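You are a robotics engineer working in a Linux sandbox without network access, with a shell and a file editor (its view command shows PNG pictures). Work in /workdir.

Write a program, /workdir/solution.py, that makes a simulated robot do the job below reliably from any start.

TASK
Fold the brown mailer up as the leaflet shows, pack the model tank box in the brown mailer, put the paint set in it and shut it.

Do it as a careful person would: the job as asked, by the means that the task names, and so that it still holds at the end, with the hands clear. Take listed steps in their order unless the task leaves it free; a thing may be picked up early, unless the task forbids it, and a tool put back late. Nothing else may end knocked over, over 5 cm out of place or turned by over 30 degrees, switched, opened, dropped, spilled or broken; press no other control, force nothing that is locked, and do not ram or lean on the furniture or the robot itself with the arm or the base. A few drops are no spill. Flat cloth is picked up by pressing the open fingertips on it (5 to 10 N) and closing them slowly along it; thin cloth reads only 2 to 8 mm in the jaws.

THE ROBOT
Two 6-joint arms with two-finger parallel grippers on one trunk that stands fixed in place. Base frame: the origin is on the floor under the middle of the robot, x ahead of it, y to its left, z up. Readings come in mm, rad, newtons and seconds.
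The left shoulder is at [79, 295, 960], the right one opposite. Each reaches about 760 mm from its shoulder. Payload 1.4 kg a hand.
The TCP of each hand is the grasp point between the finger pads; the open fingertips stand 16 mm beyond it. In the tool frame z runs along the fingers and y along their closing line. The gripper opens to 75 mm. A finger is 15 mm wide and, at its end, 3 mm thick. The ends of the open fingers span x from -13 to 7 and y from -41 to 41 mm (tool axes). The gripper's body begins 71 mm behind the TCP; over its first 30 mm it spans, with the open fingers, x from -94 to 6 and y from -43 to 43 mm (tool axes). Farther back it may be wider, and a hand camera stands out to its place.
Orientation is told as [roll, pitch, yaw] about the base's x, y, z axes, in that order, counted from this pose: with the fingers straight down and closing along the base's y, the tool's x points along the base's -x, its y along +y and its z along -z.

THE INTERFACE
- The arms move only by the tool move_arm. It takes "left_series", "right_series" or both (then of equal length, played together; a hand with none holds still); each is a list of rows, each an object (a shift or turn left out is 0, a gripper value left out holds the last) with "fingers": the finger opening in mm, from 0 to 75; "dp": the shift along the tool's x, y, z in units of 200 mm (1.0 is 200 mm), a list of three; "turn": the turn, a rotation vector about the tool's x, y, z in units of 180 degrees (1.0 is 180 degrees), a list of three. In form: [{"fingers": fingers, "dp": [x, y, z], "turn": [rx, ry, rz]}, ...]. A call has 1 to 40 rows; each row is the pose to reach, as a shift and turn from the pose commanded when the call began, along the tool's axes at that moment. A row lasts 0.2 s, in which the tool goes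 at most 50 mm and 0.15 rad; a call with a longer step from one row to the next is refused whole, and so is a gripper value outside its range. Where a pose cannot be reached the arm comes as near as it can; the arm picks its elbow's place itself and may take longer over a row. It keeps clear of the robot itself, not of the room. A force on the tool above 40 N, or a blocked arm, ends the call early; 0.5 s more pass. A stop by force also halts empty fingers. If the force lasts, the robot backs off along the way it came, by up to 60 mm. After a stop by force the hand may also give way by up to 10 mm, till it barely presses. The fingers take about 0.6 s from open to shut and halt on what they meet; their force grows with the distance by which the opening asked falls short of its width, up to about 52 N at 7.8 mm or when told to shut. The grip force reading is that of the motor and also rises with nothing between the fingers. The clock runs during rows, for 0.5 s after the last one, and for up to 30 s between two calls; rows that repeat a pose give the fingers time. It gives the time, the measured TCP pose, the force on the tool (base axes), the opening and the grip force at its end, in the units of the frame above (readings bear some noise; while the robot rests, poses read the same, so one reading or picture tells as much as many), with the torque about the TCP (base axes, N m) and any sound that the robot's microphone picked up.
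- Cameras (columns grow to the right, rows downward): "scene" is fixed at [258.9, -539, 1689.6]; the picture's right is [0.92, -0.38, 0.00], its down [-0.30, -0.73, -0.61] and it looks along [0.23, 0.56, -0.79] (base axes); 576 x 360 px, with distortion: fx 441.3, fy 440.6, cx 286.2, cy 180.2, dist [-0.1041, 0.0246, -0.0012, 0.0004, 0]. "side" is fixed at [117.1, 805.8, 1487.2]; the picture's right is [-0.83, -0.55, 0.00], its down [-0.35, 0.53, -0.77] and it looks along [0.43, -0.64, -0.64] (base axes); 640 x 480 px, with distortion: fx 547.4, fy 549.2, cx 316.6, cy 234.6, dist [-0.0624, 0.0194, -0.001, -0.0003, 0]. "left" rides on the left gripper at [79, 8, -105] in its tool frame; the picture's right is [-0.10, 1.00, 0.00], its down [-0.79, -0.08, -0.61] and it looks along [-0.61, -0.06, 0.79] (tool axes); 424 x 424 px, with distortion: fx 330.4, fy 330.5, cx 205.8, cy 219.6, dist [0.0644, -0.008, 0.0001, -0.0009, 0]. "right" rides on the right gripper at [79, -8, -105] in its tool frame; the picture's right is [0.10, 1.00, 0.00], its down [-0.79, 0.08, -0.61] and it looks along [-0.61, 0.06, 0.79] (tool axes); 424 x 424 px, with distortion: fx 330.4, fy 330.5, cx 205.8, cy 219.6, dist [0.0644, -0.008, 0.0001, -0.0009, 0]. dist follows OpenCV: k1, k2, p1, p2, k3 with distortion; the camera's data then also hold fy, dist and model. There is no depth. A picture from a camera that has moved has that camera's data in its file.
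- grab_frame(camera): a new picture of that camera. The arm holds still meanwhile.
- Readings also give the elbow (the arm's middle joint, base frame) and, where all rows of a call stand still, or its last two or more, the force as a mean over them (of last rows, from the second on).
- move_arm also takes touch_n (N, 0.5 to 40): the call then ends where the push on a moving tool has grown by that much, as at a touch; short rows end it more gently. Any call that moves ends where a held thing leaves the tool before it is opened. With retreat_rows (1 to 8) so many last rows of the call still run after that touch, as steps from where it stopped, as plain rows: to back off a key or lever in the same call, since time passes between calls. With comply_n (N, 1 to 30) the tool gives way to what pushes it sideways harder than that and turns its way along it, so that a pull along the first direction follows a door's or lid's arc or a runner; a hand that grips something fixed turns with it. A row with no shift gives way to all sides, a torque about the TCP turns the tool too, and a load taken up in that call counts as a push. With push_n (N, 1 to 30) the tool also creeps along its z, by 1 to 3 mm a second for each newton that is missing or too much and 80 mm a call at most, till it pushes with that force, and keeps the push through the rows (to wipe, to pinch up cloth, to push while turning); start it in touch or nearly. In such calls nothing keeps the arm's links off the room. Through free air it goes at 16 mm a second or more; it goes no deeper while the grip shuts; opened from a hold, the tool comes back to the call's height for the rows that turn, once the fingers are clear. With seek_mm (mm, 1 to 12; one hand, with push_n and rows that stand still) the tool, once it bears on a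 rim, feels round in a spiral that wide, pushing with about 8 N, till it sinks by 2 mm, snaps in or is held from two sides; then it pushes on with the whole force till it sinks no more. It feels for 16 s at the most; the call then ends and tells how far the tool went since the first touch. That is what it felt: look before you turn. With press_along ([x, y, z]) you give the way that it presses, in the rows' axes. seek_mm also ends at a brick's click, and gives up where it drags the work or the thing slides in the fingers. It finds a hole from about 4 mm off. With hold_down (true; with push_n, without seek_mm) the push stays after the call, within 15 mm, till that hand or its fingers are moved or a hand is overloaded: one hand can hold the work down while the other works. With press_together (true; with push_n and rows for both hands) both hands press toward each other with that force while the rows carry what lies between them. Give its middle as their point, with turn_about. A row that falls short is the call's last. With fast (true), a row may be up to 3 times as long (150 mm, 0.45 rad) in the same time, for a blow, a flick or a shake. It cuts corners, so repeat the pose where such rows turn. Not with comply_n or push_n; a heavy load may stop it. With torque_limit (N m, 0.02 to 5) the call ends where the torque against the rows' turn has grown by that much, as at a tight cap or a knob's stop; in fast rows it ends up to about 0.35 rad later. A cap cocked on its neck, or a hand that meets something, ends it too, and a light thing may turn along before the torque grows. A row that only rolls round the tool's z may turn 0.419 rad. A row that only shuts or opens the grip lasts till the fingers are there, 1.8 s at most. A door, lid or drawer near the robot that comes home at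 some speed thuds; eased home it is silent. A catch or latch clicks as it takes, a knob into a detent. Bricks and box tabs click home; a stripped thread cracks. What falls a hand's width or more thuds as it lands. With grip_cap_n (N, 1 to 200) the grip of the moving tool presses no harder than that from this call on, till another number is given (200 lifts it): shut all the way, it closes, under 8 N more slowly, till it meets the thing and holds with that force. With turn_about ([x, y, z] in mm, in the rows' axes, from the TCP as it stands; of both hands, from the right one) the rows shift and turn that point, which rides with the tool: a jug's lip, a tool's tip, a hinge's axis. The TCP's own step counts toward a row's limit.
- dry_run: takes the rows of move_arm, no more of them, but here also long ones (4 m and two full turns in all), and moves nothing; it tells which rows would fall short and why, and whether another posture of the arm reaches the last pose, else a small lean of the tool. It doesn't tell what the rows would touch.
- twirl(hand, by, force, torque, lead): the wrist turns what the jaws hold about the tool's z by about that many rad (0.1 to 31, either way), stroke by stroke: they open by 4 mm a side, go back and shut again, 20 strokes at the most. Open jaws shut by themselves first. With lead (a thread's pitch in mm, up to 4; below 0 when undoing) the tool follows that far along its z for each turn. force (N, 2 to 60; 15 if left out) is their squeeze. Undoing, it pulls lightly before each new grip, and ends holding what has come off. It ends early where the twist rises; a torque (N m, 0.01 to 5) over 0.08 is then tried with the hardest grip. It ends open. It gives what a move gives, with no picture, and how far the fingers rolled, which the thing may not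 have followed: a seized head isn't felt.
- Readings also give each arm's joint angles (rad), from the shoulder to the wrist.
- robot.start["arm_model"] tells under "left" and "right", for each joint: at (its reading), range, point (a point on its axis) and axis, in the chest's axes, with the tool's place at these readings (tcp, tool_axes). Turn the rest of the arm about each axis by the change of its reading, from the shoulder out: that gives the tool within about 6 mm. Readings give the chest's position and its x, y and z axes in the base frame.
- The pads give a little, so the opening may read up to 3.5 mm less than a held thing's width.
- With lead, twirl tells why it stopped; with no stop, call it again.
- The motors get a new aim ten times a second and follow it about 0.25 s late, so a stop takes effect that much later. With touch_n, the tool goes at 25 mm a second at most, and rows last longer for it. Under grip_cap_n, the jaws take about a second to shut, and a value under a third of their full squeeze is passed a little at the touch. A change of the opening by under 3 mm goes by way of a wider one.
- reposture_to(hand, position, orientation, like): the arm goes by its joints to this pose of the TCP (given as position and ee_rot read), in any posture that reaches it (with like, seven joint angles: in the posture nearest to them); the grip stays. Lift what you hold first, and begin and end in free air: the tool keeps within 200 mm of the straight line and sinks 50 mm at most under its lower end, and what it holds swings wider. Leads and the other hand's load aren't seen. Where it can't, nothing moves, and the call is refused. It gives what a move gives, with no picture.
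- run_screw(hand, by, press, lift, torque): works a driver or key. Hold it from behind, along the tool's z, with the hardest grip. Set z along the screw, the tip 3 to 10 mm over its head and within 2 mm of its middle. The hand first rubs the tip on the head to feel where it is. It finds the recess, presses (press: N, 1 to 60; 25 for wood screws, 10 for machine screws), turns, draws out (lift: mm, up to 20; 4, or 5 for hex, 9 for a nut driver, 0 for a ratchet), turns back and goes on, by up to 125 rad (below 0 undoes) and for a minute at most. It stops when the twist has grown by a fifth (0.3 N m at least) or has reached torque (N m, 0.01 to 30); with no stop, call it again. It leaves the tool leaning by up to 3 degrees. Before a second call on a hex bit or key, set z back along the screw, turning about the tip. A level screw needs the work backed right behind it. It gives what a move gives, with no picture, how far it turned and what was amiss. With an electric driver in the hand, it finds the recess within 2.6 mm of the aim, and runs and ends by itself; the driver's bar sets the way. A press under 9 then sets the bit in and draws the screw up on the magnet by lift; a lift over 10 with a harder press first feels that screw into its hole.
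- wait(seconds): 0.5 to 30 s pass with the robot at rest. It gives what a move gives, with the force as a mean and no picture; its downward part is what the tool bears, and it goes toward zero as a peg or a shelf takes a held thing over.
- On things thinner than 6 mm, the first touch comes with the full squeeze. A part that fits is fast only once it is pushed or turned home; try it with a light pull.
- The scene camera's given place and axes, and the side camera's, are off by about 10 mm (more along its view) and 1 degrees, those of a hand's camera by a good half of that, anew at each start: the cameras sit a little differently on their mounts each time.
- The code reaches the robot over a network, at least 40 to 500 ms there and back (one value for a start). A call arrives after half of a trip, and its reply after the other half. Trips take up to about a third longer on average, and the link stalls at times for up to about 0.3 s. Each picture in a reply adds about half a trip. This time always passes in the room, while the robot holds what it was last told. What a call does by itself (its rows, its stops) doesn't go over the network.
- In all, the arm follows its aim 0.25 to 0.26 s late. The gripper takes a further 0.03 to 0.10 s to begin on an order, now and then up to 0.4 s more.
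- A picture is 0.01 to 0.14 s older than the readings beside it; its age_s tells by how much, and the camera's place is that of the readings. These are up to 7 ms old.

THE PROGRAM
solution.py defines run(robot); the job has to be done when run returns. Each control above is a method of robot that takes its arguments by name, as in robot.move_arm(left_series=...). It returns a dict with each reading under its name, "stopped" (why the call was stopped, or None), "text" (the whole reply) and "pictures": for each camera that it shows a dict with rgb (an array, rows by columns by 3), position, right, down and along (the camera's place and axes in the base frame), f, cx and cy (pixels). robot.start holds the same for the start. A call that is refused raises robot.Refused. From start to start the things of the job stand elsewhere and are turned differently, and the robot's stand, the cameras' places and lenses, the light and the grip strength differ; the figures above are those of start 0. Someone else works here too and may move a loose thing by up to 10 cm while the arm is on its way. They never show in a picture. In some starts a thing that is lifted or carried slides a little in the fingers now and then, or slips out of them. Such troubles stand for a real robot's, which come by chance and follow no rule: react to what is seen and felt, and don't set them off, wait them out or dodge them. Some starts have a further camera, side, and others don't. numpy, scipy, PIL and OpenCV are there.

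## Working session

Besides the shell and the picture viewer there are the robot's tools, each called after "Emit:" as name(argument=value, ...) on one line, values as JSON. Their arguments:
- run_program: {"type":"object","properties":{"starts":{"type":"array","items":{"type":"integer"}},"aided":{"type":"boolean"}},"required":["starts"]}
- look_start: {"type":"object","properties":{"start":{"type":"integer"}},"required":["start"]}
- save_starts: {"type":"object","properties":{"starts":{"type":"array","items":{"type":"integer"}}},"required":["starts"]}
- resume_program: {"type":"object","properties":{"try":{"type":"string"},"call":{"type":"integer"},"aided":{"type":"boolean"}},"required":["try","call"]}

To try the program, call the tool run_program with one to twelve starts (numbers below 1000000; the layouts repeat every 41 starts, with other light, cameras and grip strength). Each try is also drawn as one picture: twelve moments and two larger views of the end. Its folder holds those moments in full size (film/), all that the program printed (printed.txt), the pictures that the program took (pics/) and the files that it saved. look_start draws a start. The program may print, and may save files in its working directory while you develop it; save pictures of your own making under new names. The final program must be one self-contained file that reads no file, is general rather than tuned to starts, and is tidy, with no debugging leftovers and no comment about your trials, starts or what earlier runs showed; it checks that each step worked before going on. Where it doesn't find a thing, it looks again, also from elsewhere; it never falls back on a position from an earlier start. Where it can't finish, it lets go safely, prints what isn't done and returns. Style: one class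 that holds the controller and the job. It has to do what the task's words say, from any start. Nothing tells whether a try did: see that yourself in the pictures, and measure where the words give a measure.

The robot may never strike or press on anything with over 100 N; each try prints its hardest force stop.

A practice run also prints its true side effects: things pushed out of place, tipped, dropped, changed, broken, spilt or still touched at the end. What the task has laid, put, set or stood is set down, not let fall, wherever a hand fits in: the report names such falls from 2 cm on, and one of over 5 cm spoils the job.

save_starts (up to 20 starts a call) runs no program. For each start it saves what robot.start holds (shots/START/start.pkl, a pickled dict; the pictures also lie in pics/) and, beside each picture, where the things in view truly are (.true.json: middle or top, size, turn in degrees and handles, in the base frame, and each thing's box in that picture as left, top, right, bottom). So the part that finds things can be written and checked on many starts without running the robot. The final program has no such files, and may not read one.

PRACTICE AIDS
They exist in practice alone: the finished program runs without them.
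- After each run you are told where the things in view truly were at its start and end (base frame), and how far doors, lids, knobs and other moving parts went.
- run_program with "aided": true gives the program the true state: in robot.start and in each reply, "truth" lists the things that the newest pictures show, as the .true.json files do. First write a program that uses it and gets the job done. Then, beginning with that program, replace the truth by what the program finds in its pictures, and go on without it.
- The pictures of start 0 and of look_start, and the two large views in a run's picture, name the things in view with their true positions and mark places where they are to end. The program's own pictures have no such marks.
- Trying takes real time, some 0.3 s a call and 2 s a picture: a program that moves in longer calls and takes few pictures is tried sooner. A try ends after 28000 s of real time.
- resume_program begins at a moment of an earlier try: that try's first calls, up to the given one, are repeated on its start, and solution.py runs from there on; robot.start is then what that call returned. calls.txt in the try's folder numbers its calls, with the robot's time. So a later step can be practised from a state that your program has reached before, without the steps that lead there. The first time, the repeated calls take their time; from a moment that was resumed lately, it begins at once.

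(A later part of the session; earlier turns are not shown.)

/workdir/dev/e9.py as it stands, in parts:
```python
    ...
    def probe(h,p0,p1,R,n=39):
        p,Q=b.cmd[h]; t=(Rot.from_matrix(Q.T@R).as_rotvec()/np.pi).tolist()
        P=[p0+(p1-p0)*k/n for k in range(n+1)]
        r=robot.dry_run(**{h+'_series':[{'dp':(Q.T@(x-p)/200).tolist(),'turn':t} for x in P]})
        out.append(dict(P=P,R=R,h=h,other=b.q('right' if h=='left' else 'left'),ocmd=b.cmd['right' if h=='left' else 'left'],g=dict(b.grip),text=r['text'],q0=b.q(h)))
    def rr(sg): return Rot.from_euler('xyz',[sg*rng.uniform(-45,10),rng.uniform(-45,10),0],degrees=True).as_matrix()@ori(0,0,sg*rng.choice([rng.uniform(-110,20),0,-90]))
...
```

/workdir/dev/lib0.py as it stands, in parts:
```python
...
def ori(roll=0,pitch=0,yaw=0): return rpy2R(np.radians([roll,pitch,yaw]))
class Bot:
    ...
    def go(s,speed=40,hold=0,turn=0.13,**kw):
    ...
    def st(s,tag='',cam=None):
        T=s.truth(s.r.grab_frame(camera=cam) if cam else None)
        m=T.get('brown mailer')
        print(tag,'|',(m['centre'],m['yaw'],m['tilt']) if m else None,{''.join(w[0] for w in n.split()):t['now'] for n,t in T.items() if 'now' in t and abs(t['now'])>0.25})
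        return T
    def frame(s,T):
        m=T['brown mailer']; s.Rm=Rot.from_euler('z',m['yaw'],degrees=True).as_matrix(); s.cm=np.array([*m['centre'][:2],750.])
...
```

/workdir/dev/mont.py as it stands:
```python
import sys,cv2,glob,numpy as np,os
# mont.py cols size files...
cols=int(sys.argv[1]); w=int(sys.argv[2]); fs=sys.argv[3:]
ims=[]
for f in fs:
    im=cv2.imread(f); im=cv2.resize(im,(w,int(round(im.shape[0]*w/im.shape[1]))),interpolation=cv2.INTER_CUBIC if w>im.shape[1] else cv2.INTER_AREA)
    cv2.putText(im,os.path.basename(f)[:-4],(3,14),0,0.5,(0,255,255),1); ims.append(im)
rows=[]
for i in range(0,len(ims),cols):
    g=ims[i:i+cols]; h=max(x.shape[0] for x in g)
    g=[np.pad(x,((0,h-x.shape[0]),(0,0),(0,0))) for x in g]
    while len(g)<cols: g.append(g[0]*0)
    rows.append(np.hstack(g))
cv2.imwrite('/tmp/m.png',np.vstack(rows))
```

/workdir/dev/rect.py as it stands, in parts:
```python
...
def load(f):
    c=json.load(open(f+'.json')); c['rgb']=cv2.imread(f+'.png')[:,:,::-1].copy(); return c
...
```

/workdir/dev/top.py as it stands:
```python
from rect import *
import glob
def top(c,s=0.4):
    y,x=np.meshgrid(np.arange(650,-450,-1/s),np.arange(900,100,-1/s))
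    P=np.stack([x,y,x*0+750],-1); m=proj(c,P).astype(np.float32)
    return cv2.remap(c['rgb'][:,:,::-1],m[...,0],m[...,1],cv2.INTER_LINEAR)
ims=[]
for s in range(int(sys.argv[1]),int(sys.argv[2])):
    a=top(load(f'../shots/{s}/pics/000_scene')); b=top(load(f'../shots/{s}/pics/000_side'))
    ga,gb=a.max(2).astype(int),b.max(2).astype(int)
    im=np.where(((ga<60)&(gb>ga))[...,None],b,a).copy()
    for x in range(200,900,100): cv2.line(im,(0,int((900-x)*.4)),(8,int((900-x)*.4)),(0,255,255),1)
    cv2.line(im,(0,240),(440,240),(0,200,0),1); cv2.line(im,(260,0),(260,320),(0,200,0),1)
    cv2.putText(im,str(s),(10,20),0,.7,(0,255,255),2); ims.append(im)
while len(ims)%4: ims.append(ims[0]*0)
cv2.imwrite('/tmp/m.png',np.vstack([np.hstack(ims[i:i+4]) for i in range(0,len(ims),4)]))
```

View /tmp/m1.png

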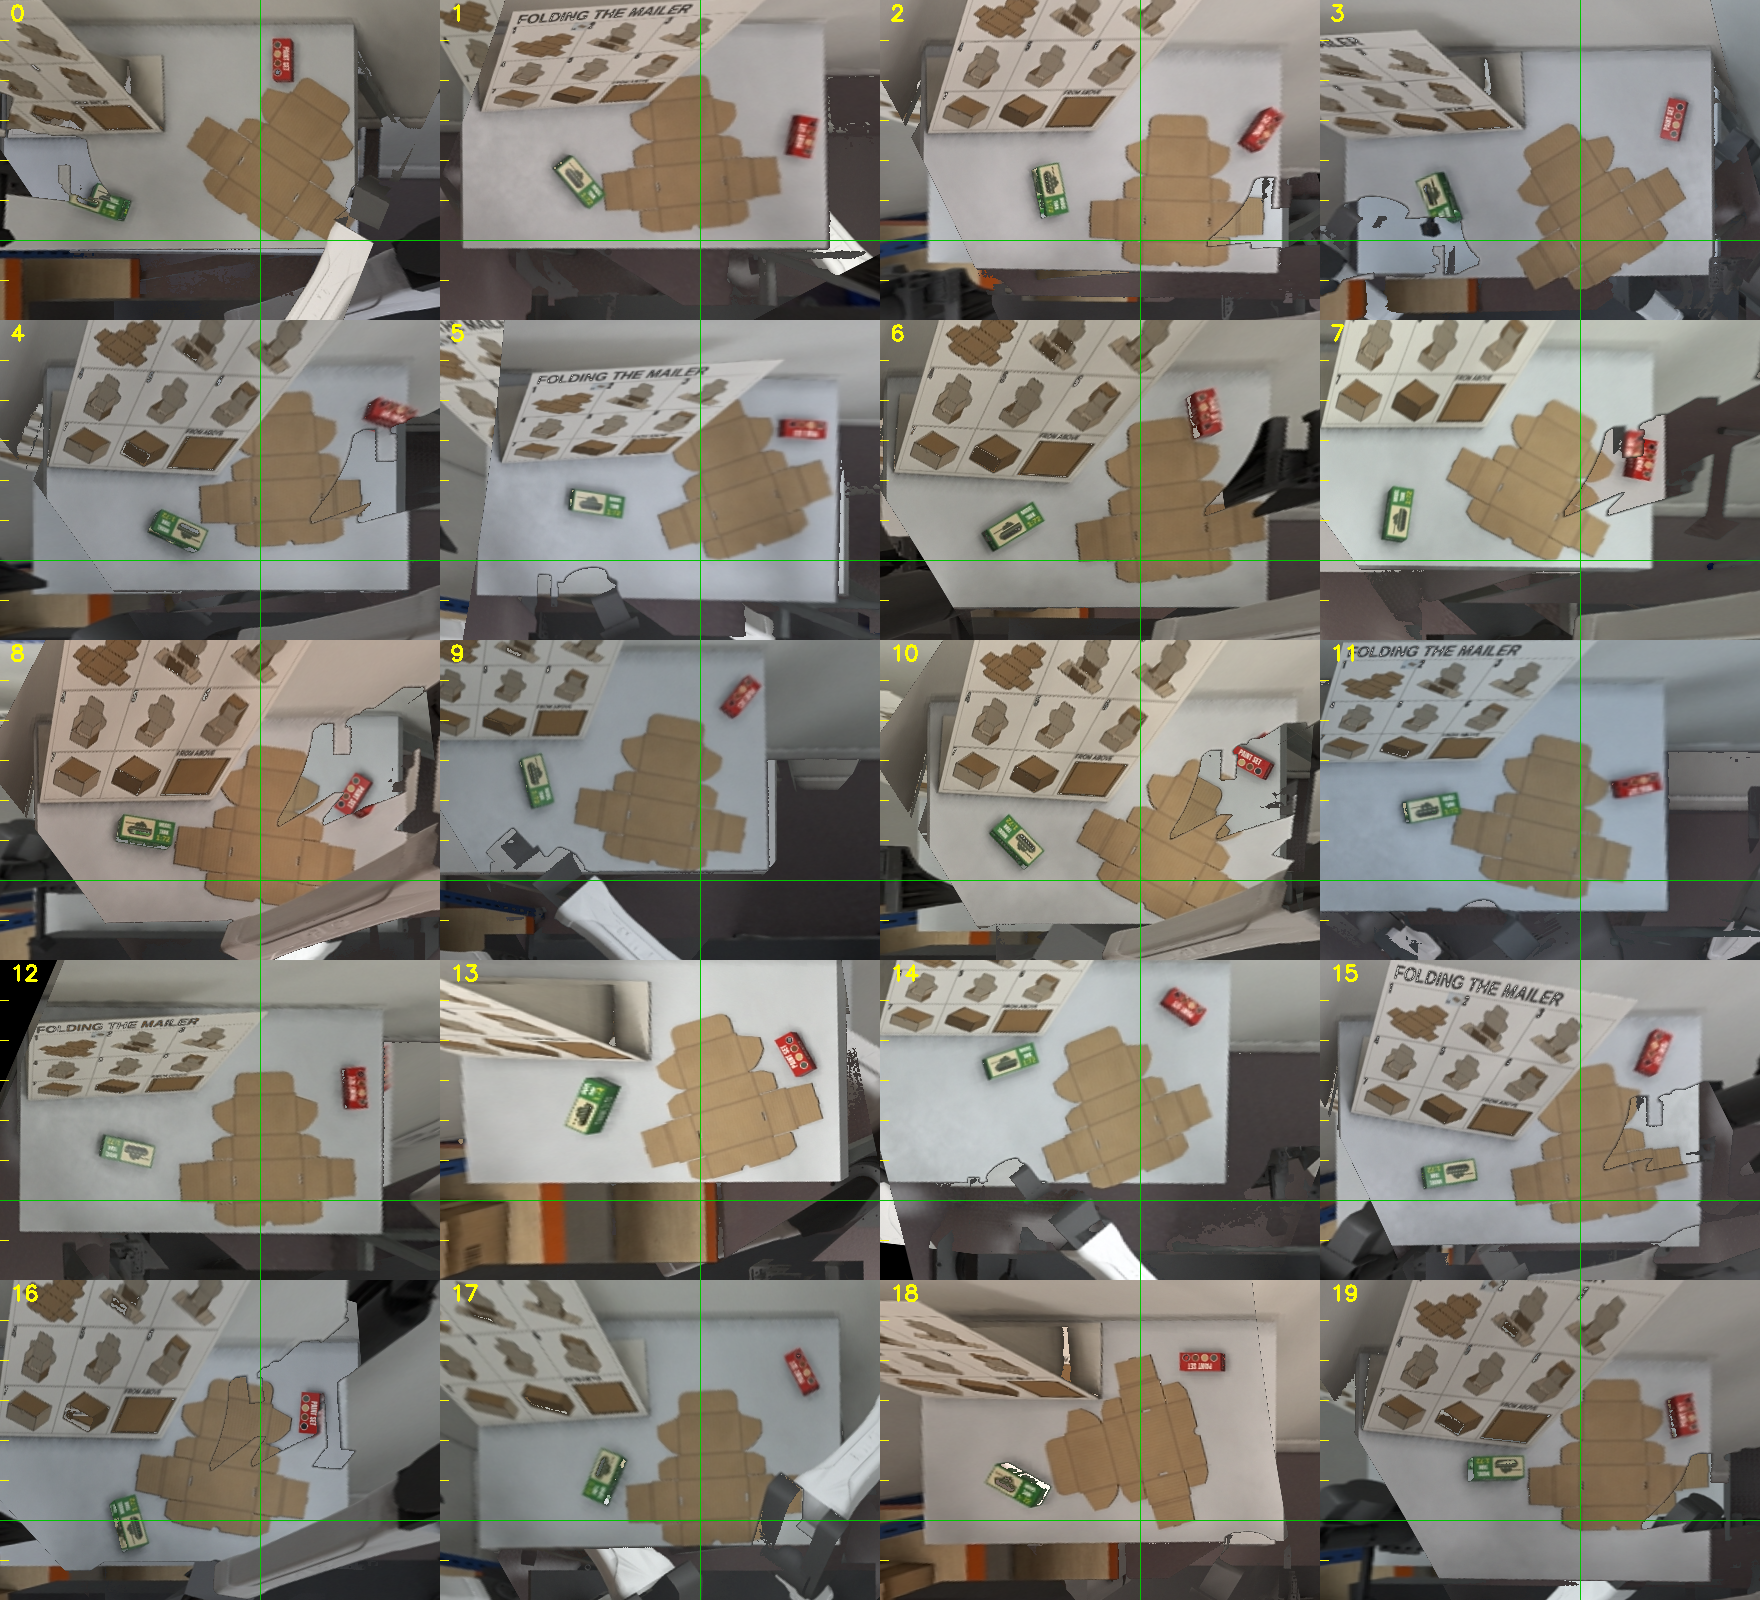

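View /tmp/m.png

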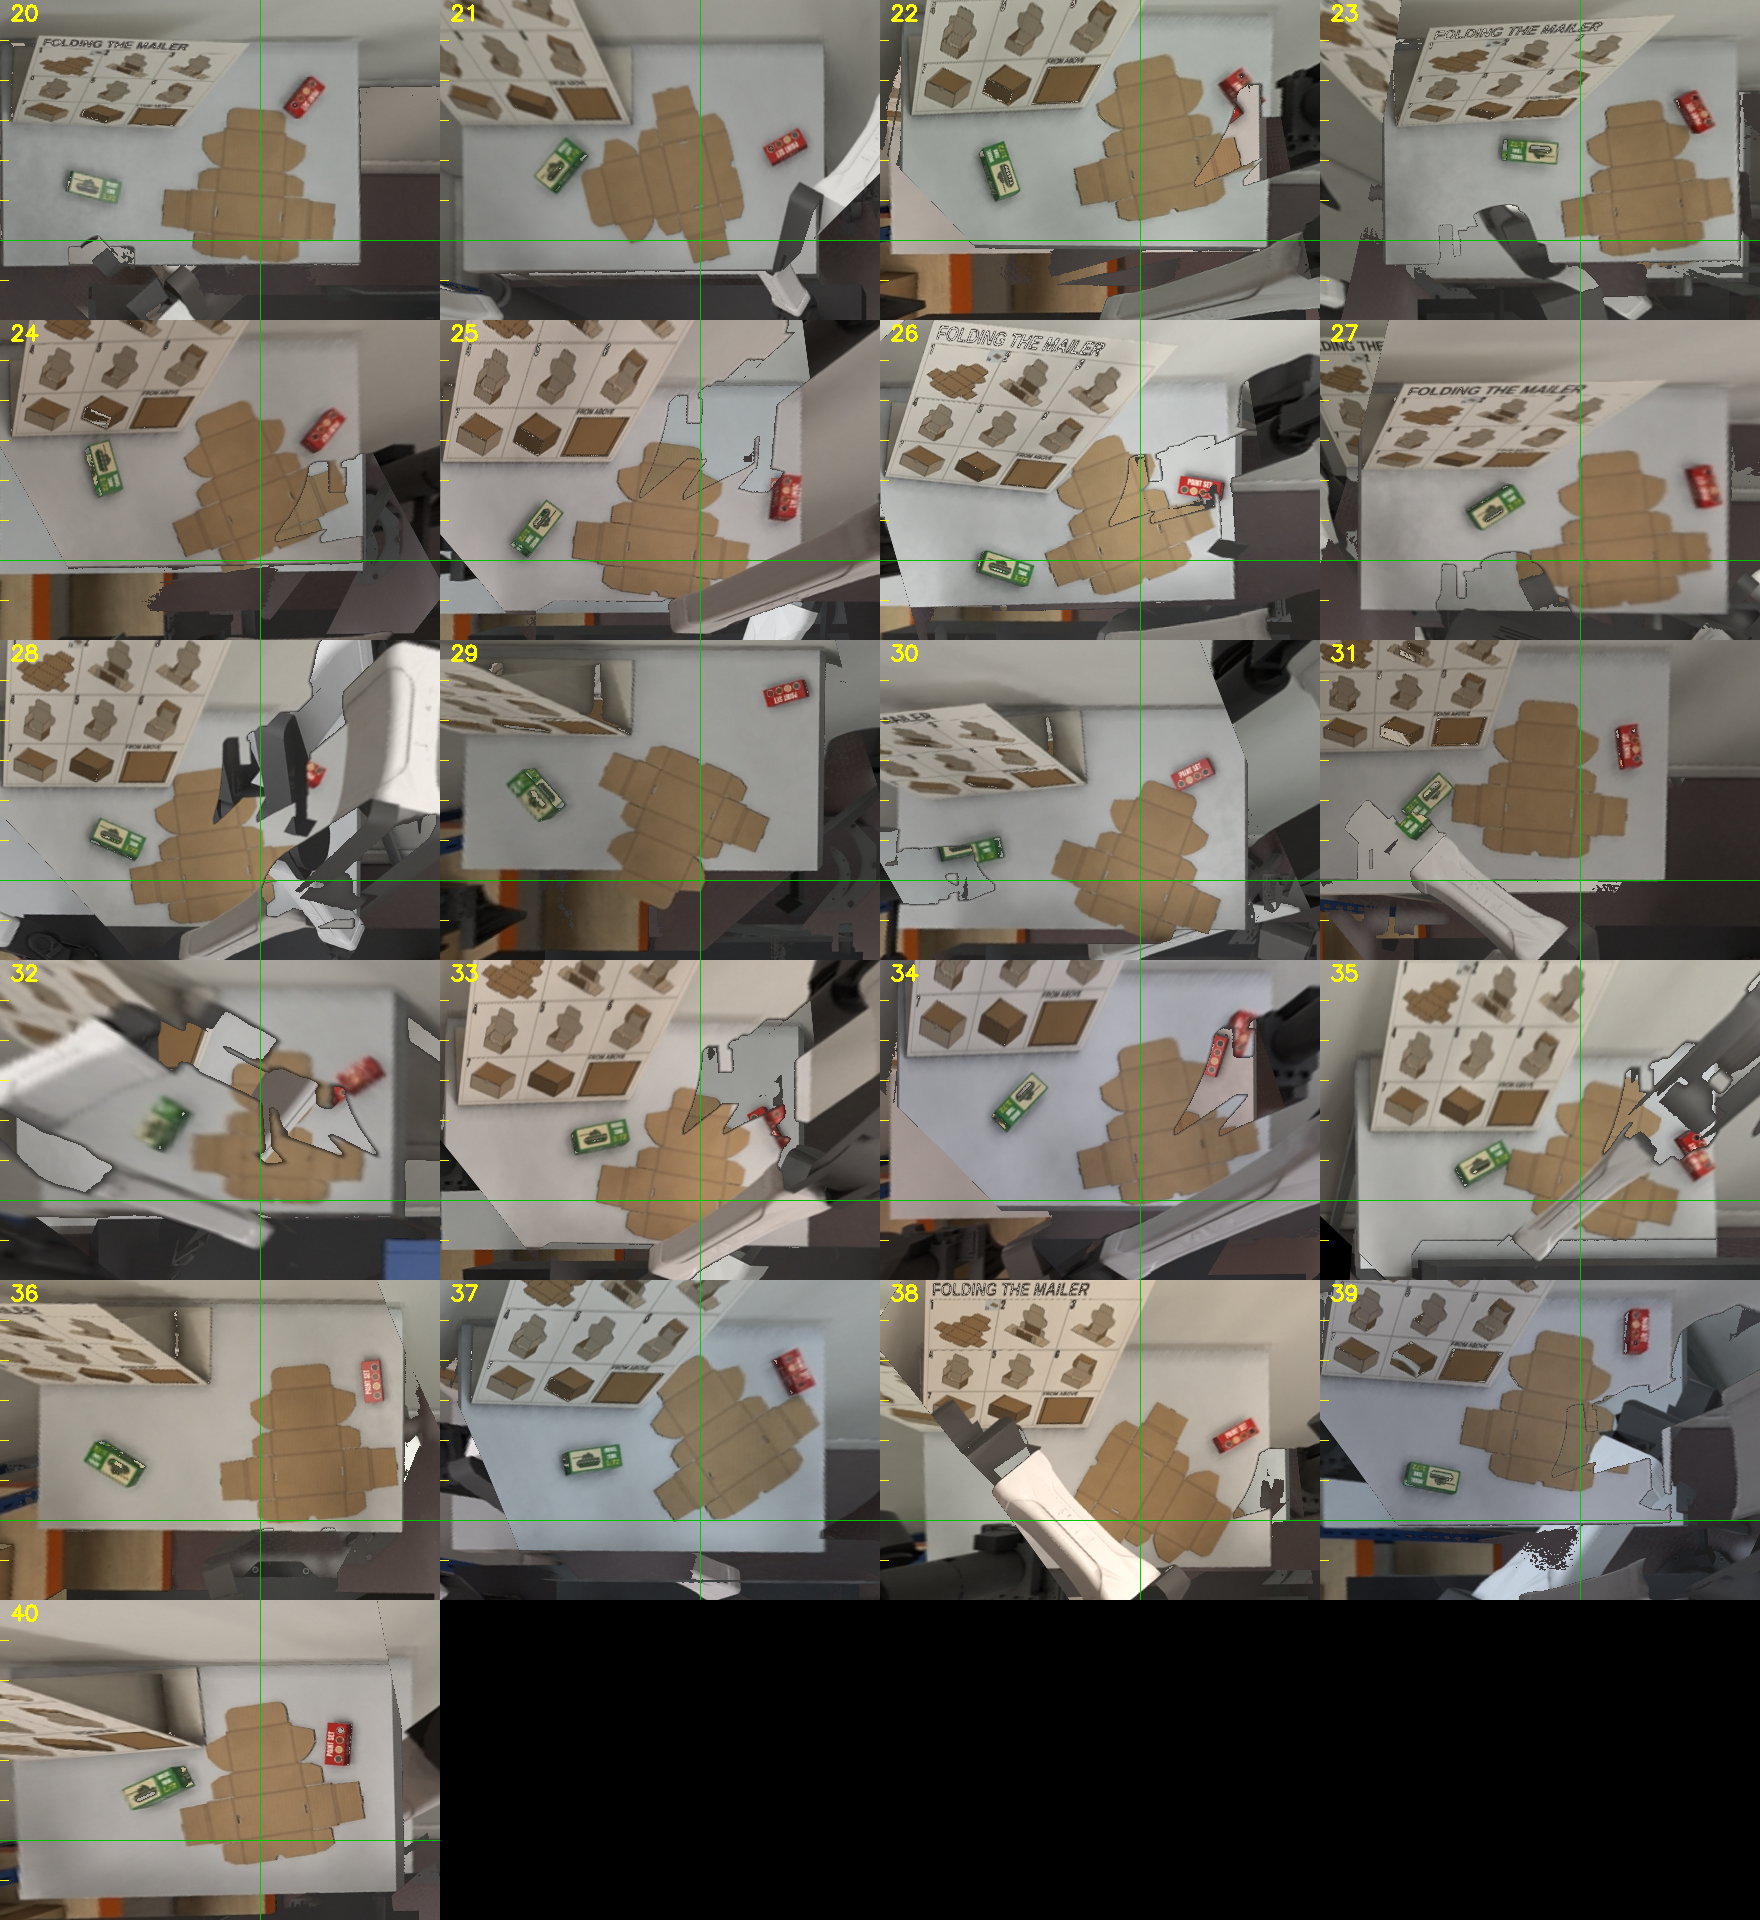

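```bash
cd /workdir/dev; cat > kin.py <<'E'
import numpy as np, cv2, pickle
from scipy.spatial.transform import Rotation as Rot
J6=[0,1,3,4,5,6]
class Arm:
    def __init__(s,m):
        s.ax=np.array([m['axis'][j] for j in J6],float); s.ax/=np.linalg.norm(s.ax,axis=1)[:,None]
        s.pt=np.array([m['point'][j] for j in J6])+[0,0,960.]; s.at=np.array([m['at'][j] for j in J6]); s.rng=np.array([m['range'][j] for j in J6])
        s.tcp=np.array(m['tcp'])+[0,0,960.]; s.R=Rot.from_matrix(np.array(m['tool_axes']).T).as_matrix()
    def fk(s,q,full=False):
        R=np.eye(3); t=np.zeros(3); A=[];P=[]
        for ax,pt,a in zip(s.ax,s.pt,q-s.at):
            A.append(R@ax); P.append(R@pt+t); Q=cv2.Rodrigues(ax*a)[0]; t=t+R@(pt-Q@pt); R=R@Q
        p=R@s.tcp+t; A=np.array(A);P=np.array(P)
        if full: return p,R@s.R,A,P
        return p,R@s.R,np.vstack([np.cross(A,p-P).T,A.T])
    def ik(s,p,R,q):
        q=np.array(q,float)
        for i in range(60):
            a,Q,J=s.fk(q); e=np.r_[p-a,cv2.Rodrigues(R@Q.T)[0].ravel()*200]
            if np.linalg.norm(e)<0.02: break
            Jw=J*np.r_[1,1,1,200,200,200][:,None]; d=np.linalg.solve(Jw.T@Jw+np.eye(6)*10,Jw.T@e); q=q+d/max(1,abs(d).max()/0.4)
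        return q,np.linalg.norm(e)
def segd(a,b,c,d):
    u=b-a; v=d-c; w=a-c
    A=(u*u).sum(-1)+1e-9;B=(u*v).sum(-1);C=(v*v).sum(-1)+1e-9;D=(u*w).sum(-1);E=(v*w).sum(-1)
    s=np.clip((B*E-C*D)/(A*C-B*B+1e-6),0,1); t=np.clip((B*s+E)/C,0,1); s=np.clip((B*t-D)/A,0,1)
    return np.linalg.norm(w+s[...,None]*u-t[...,None]*v,axis=-1)
E
cat > fitc.py <<'E'
from kin import *
import re
from scipy.optimize import least_squares
np.set_printoptions(precision=1,suppress=True,linewidth=200)
out,m=pickle.load(open('../runs/018_start6/probe.pkl','rb')); L,Rr=Arm(m['left']),Arm(m['right'])
D=[];B=[]
for o in out:
    t=o['text']; k=re.search(r'\(row (\d+): (.*?); short by ([\d.]+) mm',t); P=np.array(o['P']); d=(P[1]-P[0])/np.linalg.norm(P[1]-P[0])
    if k and int(k[1])==1: continue
    if k: i=int(k[1])-1; p=P[i]-d*min(float(k[3]),np.linalg.norm(P[1]-P[0])); kind=k[2]
    else: p=P[-1]; kind='free'
    q,e=L.ik(p,o['R'],[.6,.3,1.6,1.2,1.57,0]); q2,_=Rr.ik(*o['ocmd'],o['other'])
    if 'body' in kind: B.append(L.fk(q,True))
    if len(D)+len(B)>0 and o['P'][0][0]!=400 and 'body' not in kind: D.append((L.fk(q,True),Rr.fk(q2,True),o['g']['left'],'other' in kind))
print(len(D),sum(d[3] for d in D),len(B))
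def pack(k): return [np.array([d[k][i] for d in D]) for i in range(4)]
G=np.array([d[2] for d in D],float); hit=np.array([d[3] for d in D])
x0=np.array([-3,10,8, -80,-65,10, 0,-65, -80,-10,-90,30,18, -110,-165,33, 0,-95,79,-105,18, 60,-20,32, 35,-35,33, 35, 0.])
def caps(p,R,A,P,g,x,sg):
    T=lambda a,b,c: p+np.einsum('nij,nj->ni',R,np.stack(np.broadcast_arrays(a+0*g,b,c),-1)); C=[]
    for s in(1,-1):
        y=s*(g/2+3); C+=[(T(x[0],y,x[1]),T(x[3],y,x[4]),x[2]),(T(x[0],y,x[1]),T(x[6],y,x[7]),x[5]),(T(x[8],s*x[11],x[10]),T(x[9],s*x[11],x[10]),x[12])]
    C+=[(T(-44,0,x[13]),T(-44,0,x[14]),x[15]),(T(x[16],0,x[17]),T(x[18],8*sg,x[19]),x[20])]
    c=P[:,4]-A[:,4]*((P[:,4]-P[:,3])*A[:,4]).sum(1)[:,None]
    C+=[(c+A[:,4]*x[21],c+A[:,4]*x[22],x[23]),(P[:,3]+A[:,3]*x[24],P[:,3]+A[:,3]*x[25],x[26]),(P[:,3],P[:,2],x[27])]
    return [np.stack([c[i] for c in C],1) for i in(0,1)]+[np.array([c[2] for c in C])]
def dist(x,full=False):
    a,b,r=caps(*pack(0),G,x,1); c,d,r2=caps(*pack(1),G,x,-1)
    M=segd(a[:,:,None],b[:,:,None],c[:,None],d[:,None])-r[:,None]-r2[None]
    return M if full else M.min((1,2))-x[28]
f=lambda x:np.r_[np.where(hit,dist(x),np.minimum(dist(x),0)),(x-x0)*0.15]
print('prior',np.percentile(dist(x0)[hit],[5,25,50,75,95]))
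r=least_squares(f,x0,loss='soft_l1',f_scale=3); print(r.x); print(np.percentile(dist(r.x)[hit],[2,10,25,50,75,90,98]),np.sort(dist(r.x)[~hit])[:5])
import collections; M=dist(r.x,True)[hit]; print(collections.Counter(tuple(sorted(divmod(int(k),M.shape[1]))) for k in M.reshape(len(M),-1).argmin(1)))
np.save('caps.npy',r.x)
p,R,A,P=[np.array([b[i] for b in B]) for i in range(4)]; a,b,rr=caps(p,R,A,P,np.full(len(B),75.),r.x,1)
pts=np.concatenate([a[:,:-1],b[:,:-1]],1); r2=np.r_[rr[:-1],rr[:-1]]
for i in range(len(B)):
    k=(pts[i,:,0]-r2).argmin(); print(p[i],k,pts[i,k],round(pts[i,k,0]-r2[k]))
E
python3 fitc.py
```

```text
287 247 45
prior [-27.4 -20.3 -12.5  -1.9  22.2]
[  11.7   75.5    8.6 -101.7  -67.3    7.5    6.2  -75.5  -94.5   -8.2  -89.5   52.5   -1.9 -112.2 -165.    12.4    2.1  -91.8   84.9 -110.2    8.8   67.7  -70.2   39.6    0.6    0.6   59.2   25.5
  -12.9]
[-13.1  -5.   -2.4   0.    3.1   6.8  11.3] [-14.5  -9.7  -8.6  -4.3  -2.4]
Counter({(8, 8): 86, (8, 9): 49, (0, 8): 19, (3, 8): 18, (0, 3): 12, (2, 8): 11, (5, 8): 9, (0, 0): 8, (0, 1): 7, (1, 3): 5, (3, 7): 4, (0, 6): 4, (1, 4): 4, (3, 3): 4, (0, 4): 3, (1, 7): 1, (0, 7): 1, (4, 4): 1, (1, 1): 1})
[192.3 194.  887.8] 19 [  89.7  205.2 1099.7] 30
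[200.  230.5 874.2] 18 [ 155.2  262.3 1034.2] 116
[261.5 -41.5 777.4] 19 [169.5 -10.4 995.5] 110
[190.6 249.2 897.3] 18 [ 106.4  268.  1050.9] 67
[183.9  66.7 778.9] 17 [ 82.7  88.6 872.2] 74
[215.4 216.8 890.8] 17 [103.6 235.  971.9] 95
[197.3 128.3 807.3] 17 [ 92.2 182.6 880.9] 83
[129.1 -24.8 876.6] 19 [ 134.2   27.8 1114.9] 75
[314.7 -32.4 807.1] 17 [184.6 -21.1 855.6] 176
[246.2 -34.4 816.6] 19 [ 170.2   73.9 1022. ] 111
[273.2  39.6 854.1] 19 [ 169.3  157.8 1040.7] 110
[176.2 138.7 889.8] 17 [102.2 207.  986.1] 93
[199.3  77.6 846.8] 3 [154.5  31.7 788.8] 146
[212.7  99.2 834.1] 3 [163.4 123.5 767.3] 155
[150.2 163.3 890.5] 19 [  86.4  131.5 1119.3] 27
[145.5 241.8 884.6] 18 [ 122.5  225.1 1054.9] 83
[246.2 227.1 797.3] 18 [142.2 227.4 937.7] 103
[213.7 -37.8 862.5] 19 [ 146.5  -10.6 1092.5] 87
[313.7 177.4 831.8] 19 [ 187.1  224.2 1034.6] 128
[322.4 -30.  808.2] 18 [214.4  11.4 941.8] 175
[252.2 125.8 837.6] 19 [ 126.6  222.5 1022.8] 67
[174.2 195.4 847.7] 17 [ 64.9 204.3 933.7] 56
[161.5 128.2 878.8] 17 [ 38.3 121.2 943.5] 30
[246.2 196.8 818.2] 19 [ 147.   273.9 1027.6] 88
[250.2 -26.4 851.4] 19 [ 145.4  -52.1 1056.3] 86
[237.8 209.4 768.3] 18 [154.3 272.9 915.3] 115
[197.3 242.9 868.6] 18 [ 103.   292.5 1003.4] 63
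[307.  103.2 808.2] 19 [ 231.   204.6 1014.8] 172
[207.7 214.  873.7] 18 [ 105.   205.8 1008.8] 65
[220.4 208.2 794.6] 18 [183.5 224.9 966.7] 144
[234.8   0.1 815.4] 19 [ 189.1  102.2 1032.8] 130
[230.8 107.8 833.3] 18 [158.8 111.4 987.6] 119
[153.2 -48.1 868.2] 17 [ 97.2  65.8 925.8] 88
[238.5 151.8 787.3] 18 [165.4 141.2 941.7] 126
[192.3 -28.3 830. ] 17 [ 87.3 -17.1 920.9] 78
[259.8 167.8 772.3] 19 [146.8 161.6 977.8] 88
[167.5 223.8 867.2] 18 [ 138.1  278.1 1026.6] 98
[261.5 210.7 848.8] 18 [119.6 208.  949.5] 80
[191.6  45.4 859.5] 19 [ 117.7  116.2 1079.4] 58
[283.9 123.6 787.6] 17 [175.7 178.4 856.3] 167
[115.4   4.9 894.8] 17 [  2.1 -13.5 973.9] -7
[207.  -24.  859.2] 19 [ 175.6  -44.2 1099.4] 116
[229.1 189.  791.5] 18 [174.1 196.7 956.7] 135
[300.   72.1 760. ] 17 [185.1 126.  817.5] 176
[203.  161.1 875. ] 18 [ 161.3  182.2 1041.6] 122
```

```bash
cd /workdir/dev; python3 - <<'E'
s=open('fitc.py').read()
s=s.replace("r=least_squares(f,x0,loss='soft_l1',f_scale=3)","lo=np.full(len(x0),-999.); hi=-lo; lo[[2,5,12,15,20,23,26,27]]=3; lo[28]=-.01; hi[28]=.01; lo[1]=5; hi[1]=16;lo[0]=-10;hi[0]=4\nr=least_squares(f,x0,loss='soft_l1',f_scale=3,bounds=(lo,hi))")
s=s[:s.index("pts=np.concatenate")]+'''
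t=np.linspace(0,1,12)[:,None]; pts=(a[:,:,None]*(1-t)+b[:,:,None]*t)
def db(y):
    dx=pts[...,0]-y[0]; dz=np.maximum(y[1]-pts[...,2],pts[...,2]-y[2])
    d=np.where((dx>0)|(dz>0),np.hypot(np.maximum(dx,0),np.maximum(dz,0)),np.maximum(dx,dz))-rr[:,None]
    return d.min((1,2)),d.min(2).argmin(1)
best=min((least_squares(lambda y:db(y)[0],[x,z0,z1],loss='soft_l1',f_scale=3) for x in(120,160) for z0 in(700,780,850) for z1 in(800,860,900)),key=lambda r:r.cost)
print(best.x,*db(best.x))
'''
open('fitc.py','w').write(s)
E
python3 fitc.py
```

```text
287 247 45
prior [-27.4 -20.3 -12.5  -1.9  22.2]
[   1.9   15.8    3.1  -67.6  -40.7    3.2  -23.5  -58.3  -92.8   -9.6 -101.3   27.3    3.3 -134.9 -164.    34.8   19.3 -128.5 -128.3 -163.3    3.    65.8  -67.8   33.7    0.9    0.9   54.1   23.8
   -0. ]
[-17.1  -5.9  -3.3  -0.2   3.    7.4  13.5] [-17.3  -7.4  -5.5  -5.   -3.5]
Counter({(8, 8): 56, (8, 9): 54, (7, 8): 20, (6, 8): 12, (2, 8): 11, (2, 3): 8, (5, 8): 8, (1, 4): 7, (2, 4): 7, (0, 2): 7, (7, 9): 5, (0, 0): 5, (0, 1): 4, (3, 5): 4, (0, 6): 3, (1, 2): 3, (3, 4): 3, (5, 5): 3, (7, 7): 3, (0, 3): 3, (3, 3): 2, (2, 2): 2, (0, 5): 2, (2, 5): 2, (1, 3): 2, (0, 4): 2, (0, 8): 2, (3, 6): 2, (1, 5): 1, (2, 7): 1, (4, 4): 1, (4, 5): 1, (5, 7): 1})
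[310.3 863.1 859.3] [ -0.3  -1.1  -1.4  12.6  13.6   9.1  -1.    1.3  -1.1  -0.2  -1.2  -0.9   0.6  -1.2  -0.7   1.6   0.9  -0.4  -0.8   1.2  -0.3  -0.8   1.1   0.4   0.5  -1.3  -1.2  -0.4   0.3  -0.7  -1.2   0.3   0.5
   2.6  -0.8 -10.4  -0.6  -1.1  -0.4   0.6  12.5  -0.8   8.7 -12.7  -0.4] [3 1 5 4 2 1 4 1 1 1 1 0 3 4 4 1 1 1 4 4 1 4 4 3 3 5 1 4 3 4 1 1 1 5 0 8 1 4 0 4 1 4 1 8 4]
```

```bash
cd /workdir/dev; python3 - <<'E'
from kin import *
import re
np.set_printoptions(precision=0,suppress=True,linewidth=200)
out,m=pickle.load(open('../runs/018_start6/probe.pkl','rb')); L=Arm(m['left'])
rows=[]
for o in out[:50]:
    t=o['text']; k=re.search(r'\(row (\d+): (.*?); short by ([\d.]+) mm',t); P=np.array(o['P'])
    if not k: p=P[-1]
    else: p=P[int(k[1])-1]+[float(k[3]),0,0]
    q,e=L.ik(p,o['R'],[.6,.3,1.6,1.2,1.57,0]); p,R,A,J=L.fk(q,True)
    T=lambda *a:p+R@a
    rows.append((p[0],k[2][-8:] if k else 'free',p,'cam',T(79,8,-105),'mot',T(-44,0,-130),'back',T(-94,0,-80),'J5',J[3],np.degrees(q)))
for r in sorted(rows,key=lambda r:r[0]): print(*r[1:])
E
```

```text
free [100. -46. 881.] cam [105.  82. 914.] mot [  89.    1. 1009.] back [  90.  -69. 1002.] J5 [  82.   70. 1095.] [ 84.  -1. 136.   7.  90.  -7.]
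free [100. 147. 888.] cam [ -8. 156. 962.] mot [ 100.  149. 1025.] back [164. 148. 994.] J5 [  88.  155. 1133.] [ 79. -26. 145.  57. 108.  78.]
free [100.  23. 884.] cam [118. 134. 952.] mot [ 119.   29. 1020.] back [115. -36. 992.] J5 [ 118.   66. 1123.] [ 76.  -2. 129.  34.  78. -10.]
free [100.  48. 899.] cam [ 22. 123. 974.] mot [146. 134. 996.] back [195. 101. 958.] J5 [ 123.  196. 1082.] [ 59. -28. 158.  14.  69.  66.]
free [100.   3. 881.] cam [109. 133. 899.] mot [ 105.   63. 1004.] back [ 105.   -8. 1004.] J5 [  95.  139. 1083.] [ 78. -15. 151.   1.  80.  -7.]
t's body [118.   5. 895.] cam [ 11. -12. 971.] mot [ 117.   20. 1031.] back [178.  36. 998.] J5 [ 105.   25. 1140.] [ 81.   4. 119.  53. 108.  99.]
t's body [129. -25. 877.] cam [142.  89. 941.] mot [ 139.  -13. 1013.] back [137. -79. 987.] J5 [ 134.   28. 1115.] [ 75.   7. 122.  29.  80. -12.]
t's body [145. 242. 885.] cam [169. 303. 999.] mot [ 162.  178. 1005.] back [154. 136. 948.] J5 [ 176.  161. 1113.] [ 50. -15. 143.  64.  90. -40.]
t's body [150. 163. 890.] cam [119. 246. 988.] mot [ 101.  123. 1012.] back [119.  72. 967.] J5 [  86.  131. 1119.] [ 81. -19. 144.  50. 112. -10.]
t's body [153. -48. 868.] cam [102.  60. 923.] mot [207.  16. 977.] back [244. -39. 952.] J5 [ 191.   75. 1066.] [ 60.   9. 133.   5.  65.  35.]
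t's body [163. 128. 879.] cam [ 47. 122. 941.] mot [ 149.  111. 1014.] back [215. 117. 990.] J5 [ 133.  107. 1121.] [ 69. -10. 137.  52. 116.  71.]
t's body [168. 224. 867.] cam [125. 325. 941.] mot [204. 245. 998.] back [235. 191. 965.] J5 [ 201.  260. 1105.] [ 16. -24. 150.  50.  67. -32.]
t's body [174. 195. 848.] cam [ 72. 204. 930.] mot [185. 196. 985.] back [246. 196. 948.] J5 [ 166.  206. 1092.] [ 42. -24. 153.  40.  99.  41.]
t's body [176. 139. 890.] cam [108. 204. 981.] mot [233. 211. 992.] back [277. 183. 944.] J5 [ 227.  235. 1095.] [ 21. -13. 146.  40.  56.  26.]
t's body [184.  67. 779.] cam [ 89.  88. 868.] mot [207.  83. 913.] back [264.  77. 872.] J5 [ 193.  100. 1021.] [ 56.  13. 141.  14.  94.  55.]
t's body [191. 249. 897.] cam [183. 342. 990.] mot [ 169.  224. 1030.] back [176. 167. 989.] J5 [ 150.  238. 1138.] [ 35. -38. 148.  57.  89. -56.]
t's body [192.  45. 860.] cam [ 83. 113. 890.] mot [149.  69. 988.] back [211.  36. 981.] J5 [ 117.  116. 1079.] [ 73.  -8. 146.  11. 116.  37.]
t's body [193. -28. 830.] cam [ 94. -17. 917.] mot [209.  13. 960.] back [267.  14. 919.] J5 [ 191.   40. 1065.] [ 63.  15. 125.  23.  94.  76.]
t's body [195. 194. 888.] cam [173. 285. 980.] mot [117. 175. 999.] back [127. 118. 958.] J5 [  91.  205. 1099.] [ 72. -38. 158.  40. 115. -40.]
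t's body [197. 128. 807.] cam [ 99. 180. 878.] mot [213. 184. 932.] back [272. 163. 900.] J5 [ 179.  218. 1031.] [ 35.  -9. 162.   2.  77.  35.]
t's body [197. 243. 869.] cam [126. 343. 916.] mot [ 178.  267. 1002.] back [221. 213. 986.] J5 [ 135.  287. 1100.] [ 10. -47. 160.  42.  70. -37.]
t's body [199.  78. 847.] cam [160. 172. 929.] mot [247.  95. 974.] back [278.  44. 936.] J5 [ 243.  117. 1081.] [ 45.   7. 131.  32.  70.   3.]
t's body [201. 231. 874.] cam [138. 307. 961.] mot [ 224.  229. 1010.] back [266. 188. 970.] J5 [ 210.  241. 1118.] [ 21. -21. 145.  47.  81. -18.]
t's body [203. 161. 875.] cam [217. 247. 974.] mot [ 206.  126. 1008.] back [203.  73. 961.] J5 [ 205.  131. 1118.] [ 49.  -6. 134.  50.  86. -42.]
t's body [207. -24. 859.] cam [138.  49. 944.] mot [190. -55. 992.] back [232. -98. 955.] J5 [ 175.  -44. 1099.] [ 72.  25. 102.  45. 107.  15.]
t's body [208. 214. 874.] cam [161. 274. 981.] mot [152. 149. 981.] back [179. 108. 930.] J5 [ 134.  146. 1086.] [ 64. -14. 149.  42. 119. -24.]
t's body [213.  99. 834.] cam [235. 159. 949.] mot [228.  34. 954.] back [221.  -7. 897.] J5 [ 241.   15. 1062.] [ 58.  24. 113.  55.  89. -33.]
t's body [214. -38. 862.] cam [193.  66. 940.] mot [165. -46. 991.] back [ 178. -107.  958.] J5 [ 146.  -11. 1093.] [ 75.  18. 114.  27. 105. -21.]
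t's body [217. 217. 891.] cam [112. 235. 969.] mot [ 223.  229. 1027.] back [285. 224. 993.] J5 [ 193.  241. 1133.] [ 24. -27. 145.  45.  92.  23.]
t's body [220. 208. 795.] cam [241. 301. 885.] mot [238. 183. 928.] back [233. 127. 886.] J5 [ 246.  187. 1038.] [ 31.   6. 145.  31.  79. -58.]
t's body [229. 189. 792.] cam [235. 271. 894.] mot [227. 149. 923.] back [228.  97. 874.] J5 [ 224.  151. 1033.] [ 42.   8. 145.  26.  90. -48.]
t's body [233. 108. 833.] cam [214. 177. 943.] mot [202.  53. 955.] back [216.   7. 903.] J5 [ 192.   52. 1064.] [ 62.  13. 128.  37. 105. -28.]
t's body [235.   0. 815.] cam [238. 127. 852.] mot [216.  44. 944.] back [218. -26. 935.] J5 [ 189.  102. 1033.] [ 57.  10. 141.  -7.  76. -31.]
t's body [238. 209. 768.] cam [240. 330. 820.] mot [223. 236. 902.] back [225. 168. 884.] J5 [ 201.  259. 1005.] [ 16.   0. 164.   1.  63. -72.]
t's body [240. 152. 787.] cam [222. 214. 902.] mot [213.  88. 906.] back [226.  47. 850.] J5 [ 206.   82. 1015.] [ 56.  18. 136.  26. 105. -33.]
t's body [246. 227. 797.] cam [220. 306. 900.] mot [205. 183. 920.] back [221. 133. 873.] J5 [ 180.  194. 1026.] [ 41.  -4. 159.  11. 102. -50.]
t's body [247. -34. 817.] cam [242.  92. 854.] mot [202.   8. 939.] back [206. -62. 930.] J5 [ 171.   74. 1022.] [ 64.  15. 138. -15.  89. -33.]
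t's body [249. 197. 818.] cam [243. 323. 855.] mot [199. 240. 938.] back [203. 170. 929.] J5 [ 150.  273. 1028.] [ 17. -25. 171.   1.  61. -72.]
t's body [250. -26. 851.] cam [155.  46. 906.] mot [174. -67. 958.] back [ 226. -111.  938.] J5 [ 145.  -52. 1056.] [ 76.  29. 107.  32. 133.   9.]
t's body [252. 126. 838.] cam [211. 248. 864.] mot [181. 160. 950.] back [203.  93. 946.] J5 [ 126.  222. 1023.] [ 50. -19. 171. -20.  93. -36.]
t's body [260. 168. 772.] cam [209. 254. 858.] mot [183. 133. 881.] back [210.  80. 843.] J5 [146. 161. 978.] [ 58.  14. 161. -19. 117. -39.]
t's body [264. -42. 777.] cam [232.  62. 852.] mot [198. -50. 898.] back [ 215. -111.  867.] J5 [171. -10. 995.] [ 70.  32. 119.   3. 110. -28.]
t's body [264. 211. 849.] cam [213. 277. 950.] mot [180. 155. 943.] back [207. 111. 894.] J5 [ 145.  171. 1041.] [ 56.  -9. 158.  13. 124. -48.]
t's body [273.  40. 854.] cam [189. 141. 860.] mot [223.  92. 971.] back [271.  40. 977.] J5 [ 169.  157. 1041.] [ 53.  -3. 153. -21.  95.   3.]
t's body [284. 124. 788.] cam [183. 176. 854.] mot [289. 162. 919.] back [350. 139. 891.] J5 [ 253.  190. 1019.] [ 30.  11. 146.  -1.  81.  21.]
t's body [301.  72. 760.] cam [194. 124. 815.] mot [298. 127. 886.] back [361. 106. 862.] J5 [254. 165. 979.] [ 35.  23. 144. -19.  81.  32.]
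t's body [307. 103. 808.] cam [194. 160. 845.] mot [287. 164. 930.] back [353. 141. 916.] J5 [ 231.  204. 1015.] [ 29.   7. 152. -18.  79.  26.]
t's body [314. 177. 832.] cam [194. 227. 852.] mot [255. 190. 955.] back [322. 167. 955.] J5 [ 187.  224. 1035.] [ 31.  -9. 161. -15. 100.   6.]
t's body [315. -32. 807.] cam [192. -21. 854.] mot [284. -29. 941.] back [352. -30. 925.] J5 [ 251.   -6. 1041.] [ 58.  31. 108.  21. 116.  53.]
t's body [322. -30. 808.] cam [194. -32. 835.] mot [270. -44. 934.] back [340. -40. 930.] J5 [ 236.  -30. 1032.] [ 62.  34. 105.  25. 129.  58.]
```

```bash
cd /workdir
ls runs/004_start6/pics; python3 dev/mont.py 3 560 runs/004_start6/pics/00[4-9]_*.png
```

```text
000_left.json
000_left.png
000_right.json
000_right.png
000_scene.json
000_scene.png
000_side.json
000_side.png
002_left.json
002_left.png
003_right.json
003_right.png
005_left.json
005_left.png
006_right.json
006_right.png
009_left.json
009_left.png
012_left.json
012_left.png
014_left.json
014_left.png
017_left.json
017_left.png
019_left.json
019_left.png
```

View /tmp/m.png

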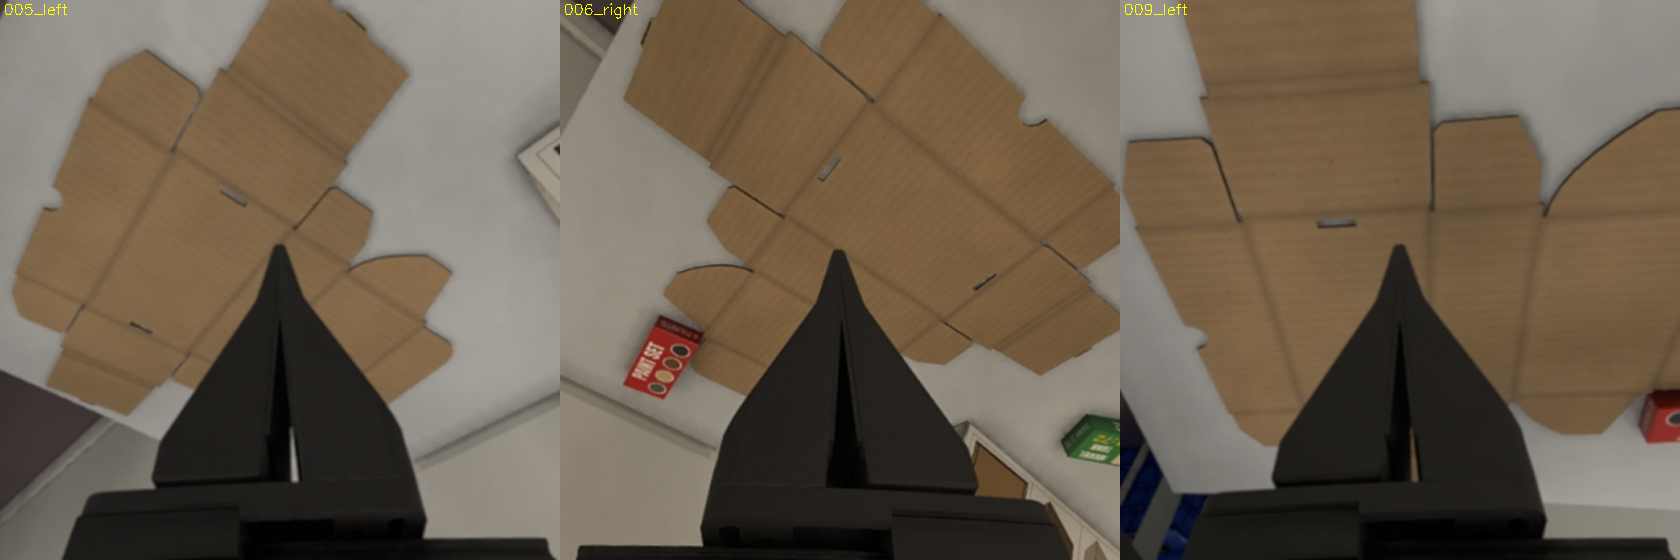

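```bash
cd /workdir; cat > dev/e10.py <<'E'
def run(robot):
    b=Bot(robot); b.frame(b.st()); rng=np.random.default_rng(1); log=[]; t0=time.time()
    lim=np.array(robot.start['arm_model']['left']['range'])[b.J6]
    b.go(left=([280,350,950],ori(),75),right=([280,-350,950],ori(),75))
    for h,sg in(('left',1),('right',-1)):
        n=0
        while n<26:
            R=Rot.from_euler('xyz',[sg*rng.uniform(-45,25),rng.uniform(-35,25),0],degrees=True).as_matrix()@ori(0,0,sg*rng.uniform(-130,30))
            tip=b.M(sg*rng.uniform(-170,60),rng.uniform(-70,120),rng.uniform(45,130)); p=tip-R@[0,0,16]
            q=b.ik(h,p,R); a,Q,_=b.fk(h,q)
            if np.linalg.norm(a-p)>0.5 or (q<lim[:,0]+.08).any() or (q>lim[:,1]-.08).any(): continue
            cam=p+R@[79,0,-105]; look=R@[-.61,0,.79]
            if cam[2]<815 or cam[0]<240 or look[2]>-0.45: continue
            hit=b.Rm.T@(cam+look*(750-cam[2])/look[2]-b.cm)
            if abs(hit[0])>130 or not -70<hit[1]<150: continue
            q0=b.ik(h,*b.cmd[h])
            if abs(q-q0).max()>1.3: continue
            N=int(max(abs(q-q0).max()/0.1,np.linalg.norm(p-b.cmd[h][0])/40))+1
            path=[b.fk(h,q0+(q-q0)*k/N)[:2] for k in range(1,N+1)]
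            if min(x[2] for x,_ in path)<800: continue
            b.go(**{h:[(x,Q,[75,0,40][n%3]) for x,Q in path]},speed=49,turn=.149,hold=1)
            r=robot.grab_frame(camera=h); n+=1
            log.append(dict(h=h,q0=q0,qc=q,q=b.q(h),last={k:v for k,v in b.last.items() if k!='pictures'},pic=r['pictures'][h],truth=r['truth']))
        b.go(**{h:([280,sg*350,950],ori(),75)})
    pickle.dump((log,robot.start['arm_model'],robot.start['truth']),open('cal.pkl','wb')); print(time.time()-t0,b.last['clock'])
E
cat dev/lib0.py dev/e10.py > solution.py
```

```text
(no output)
```

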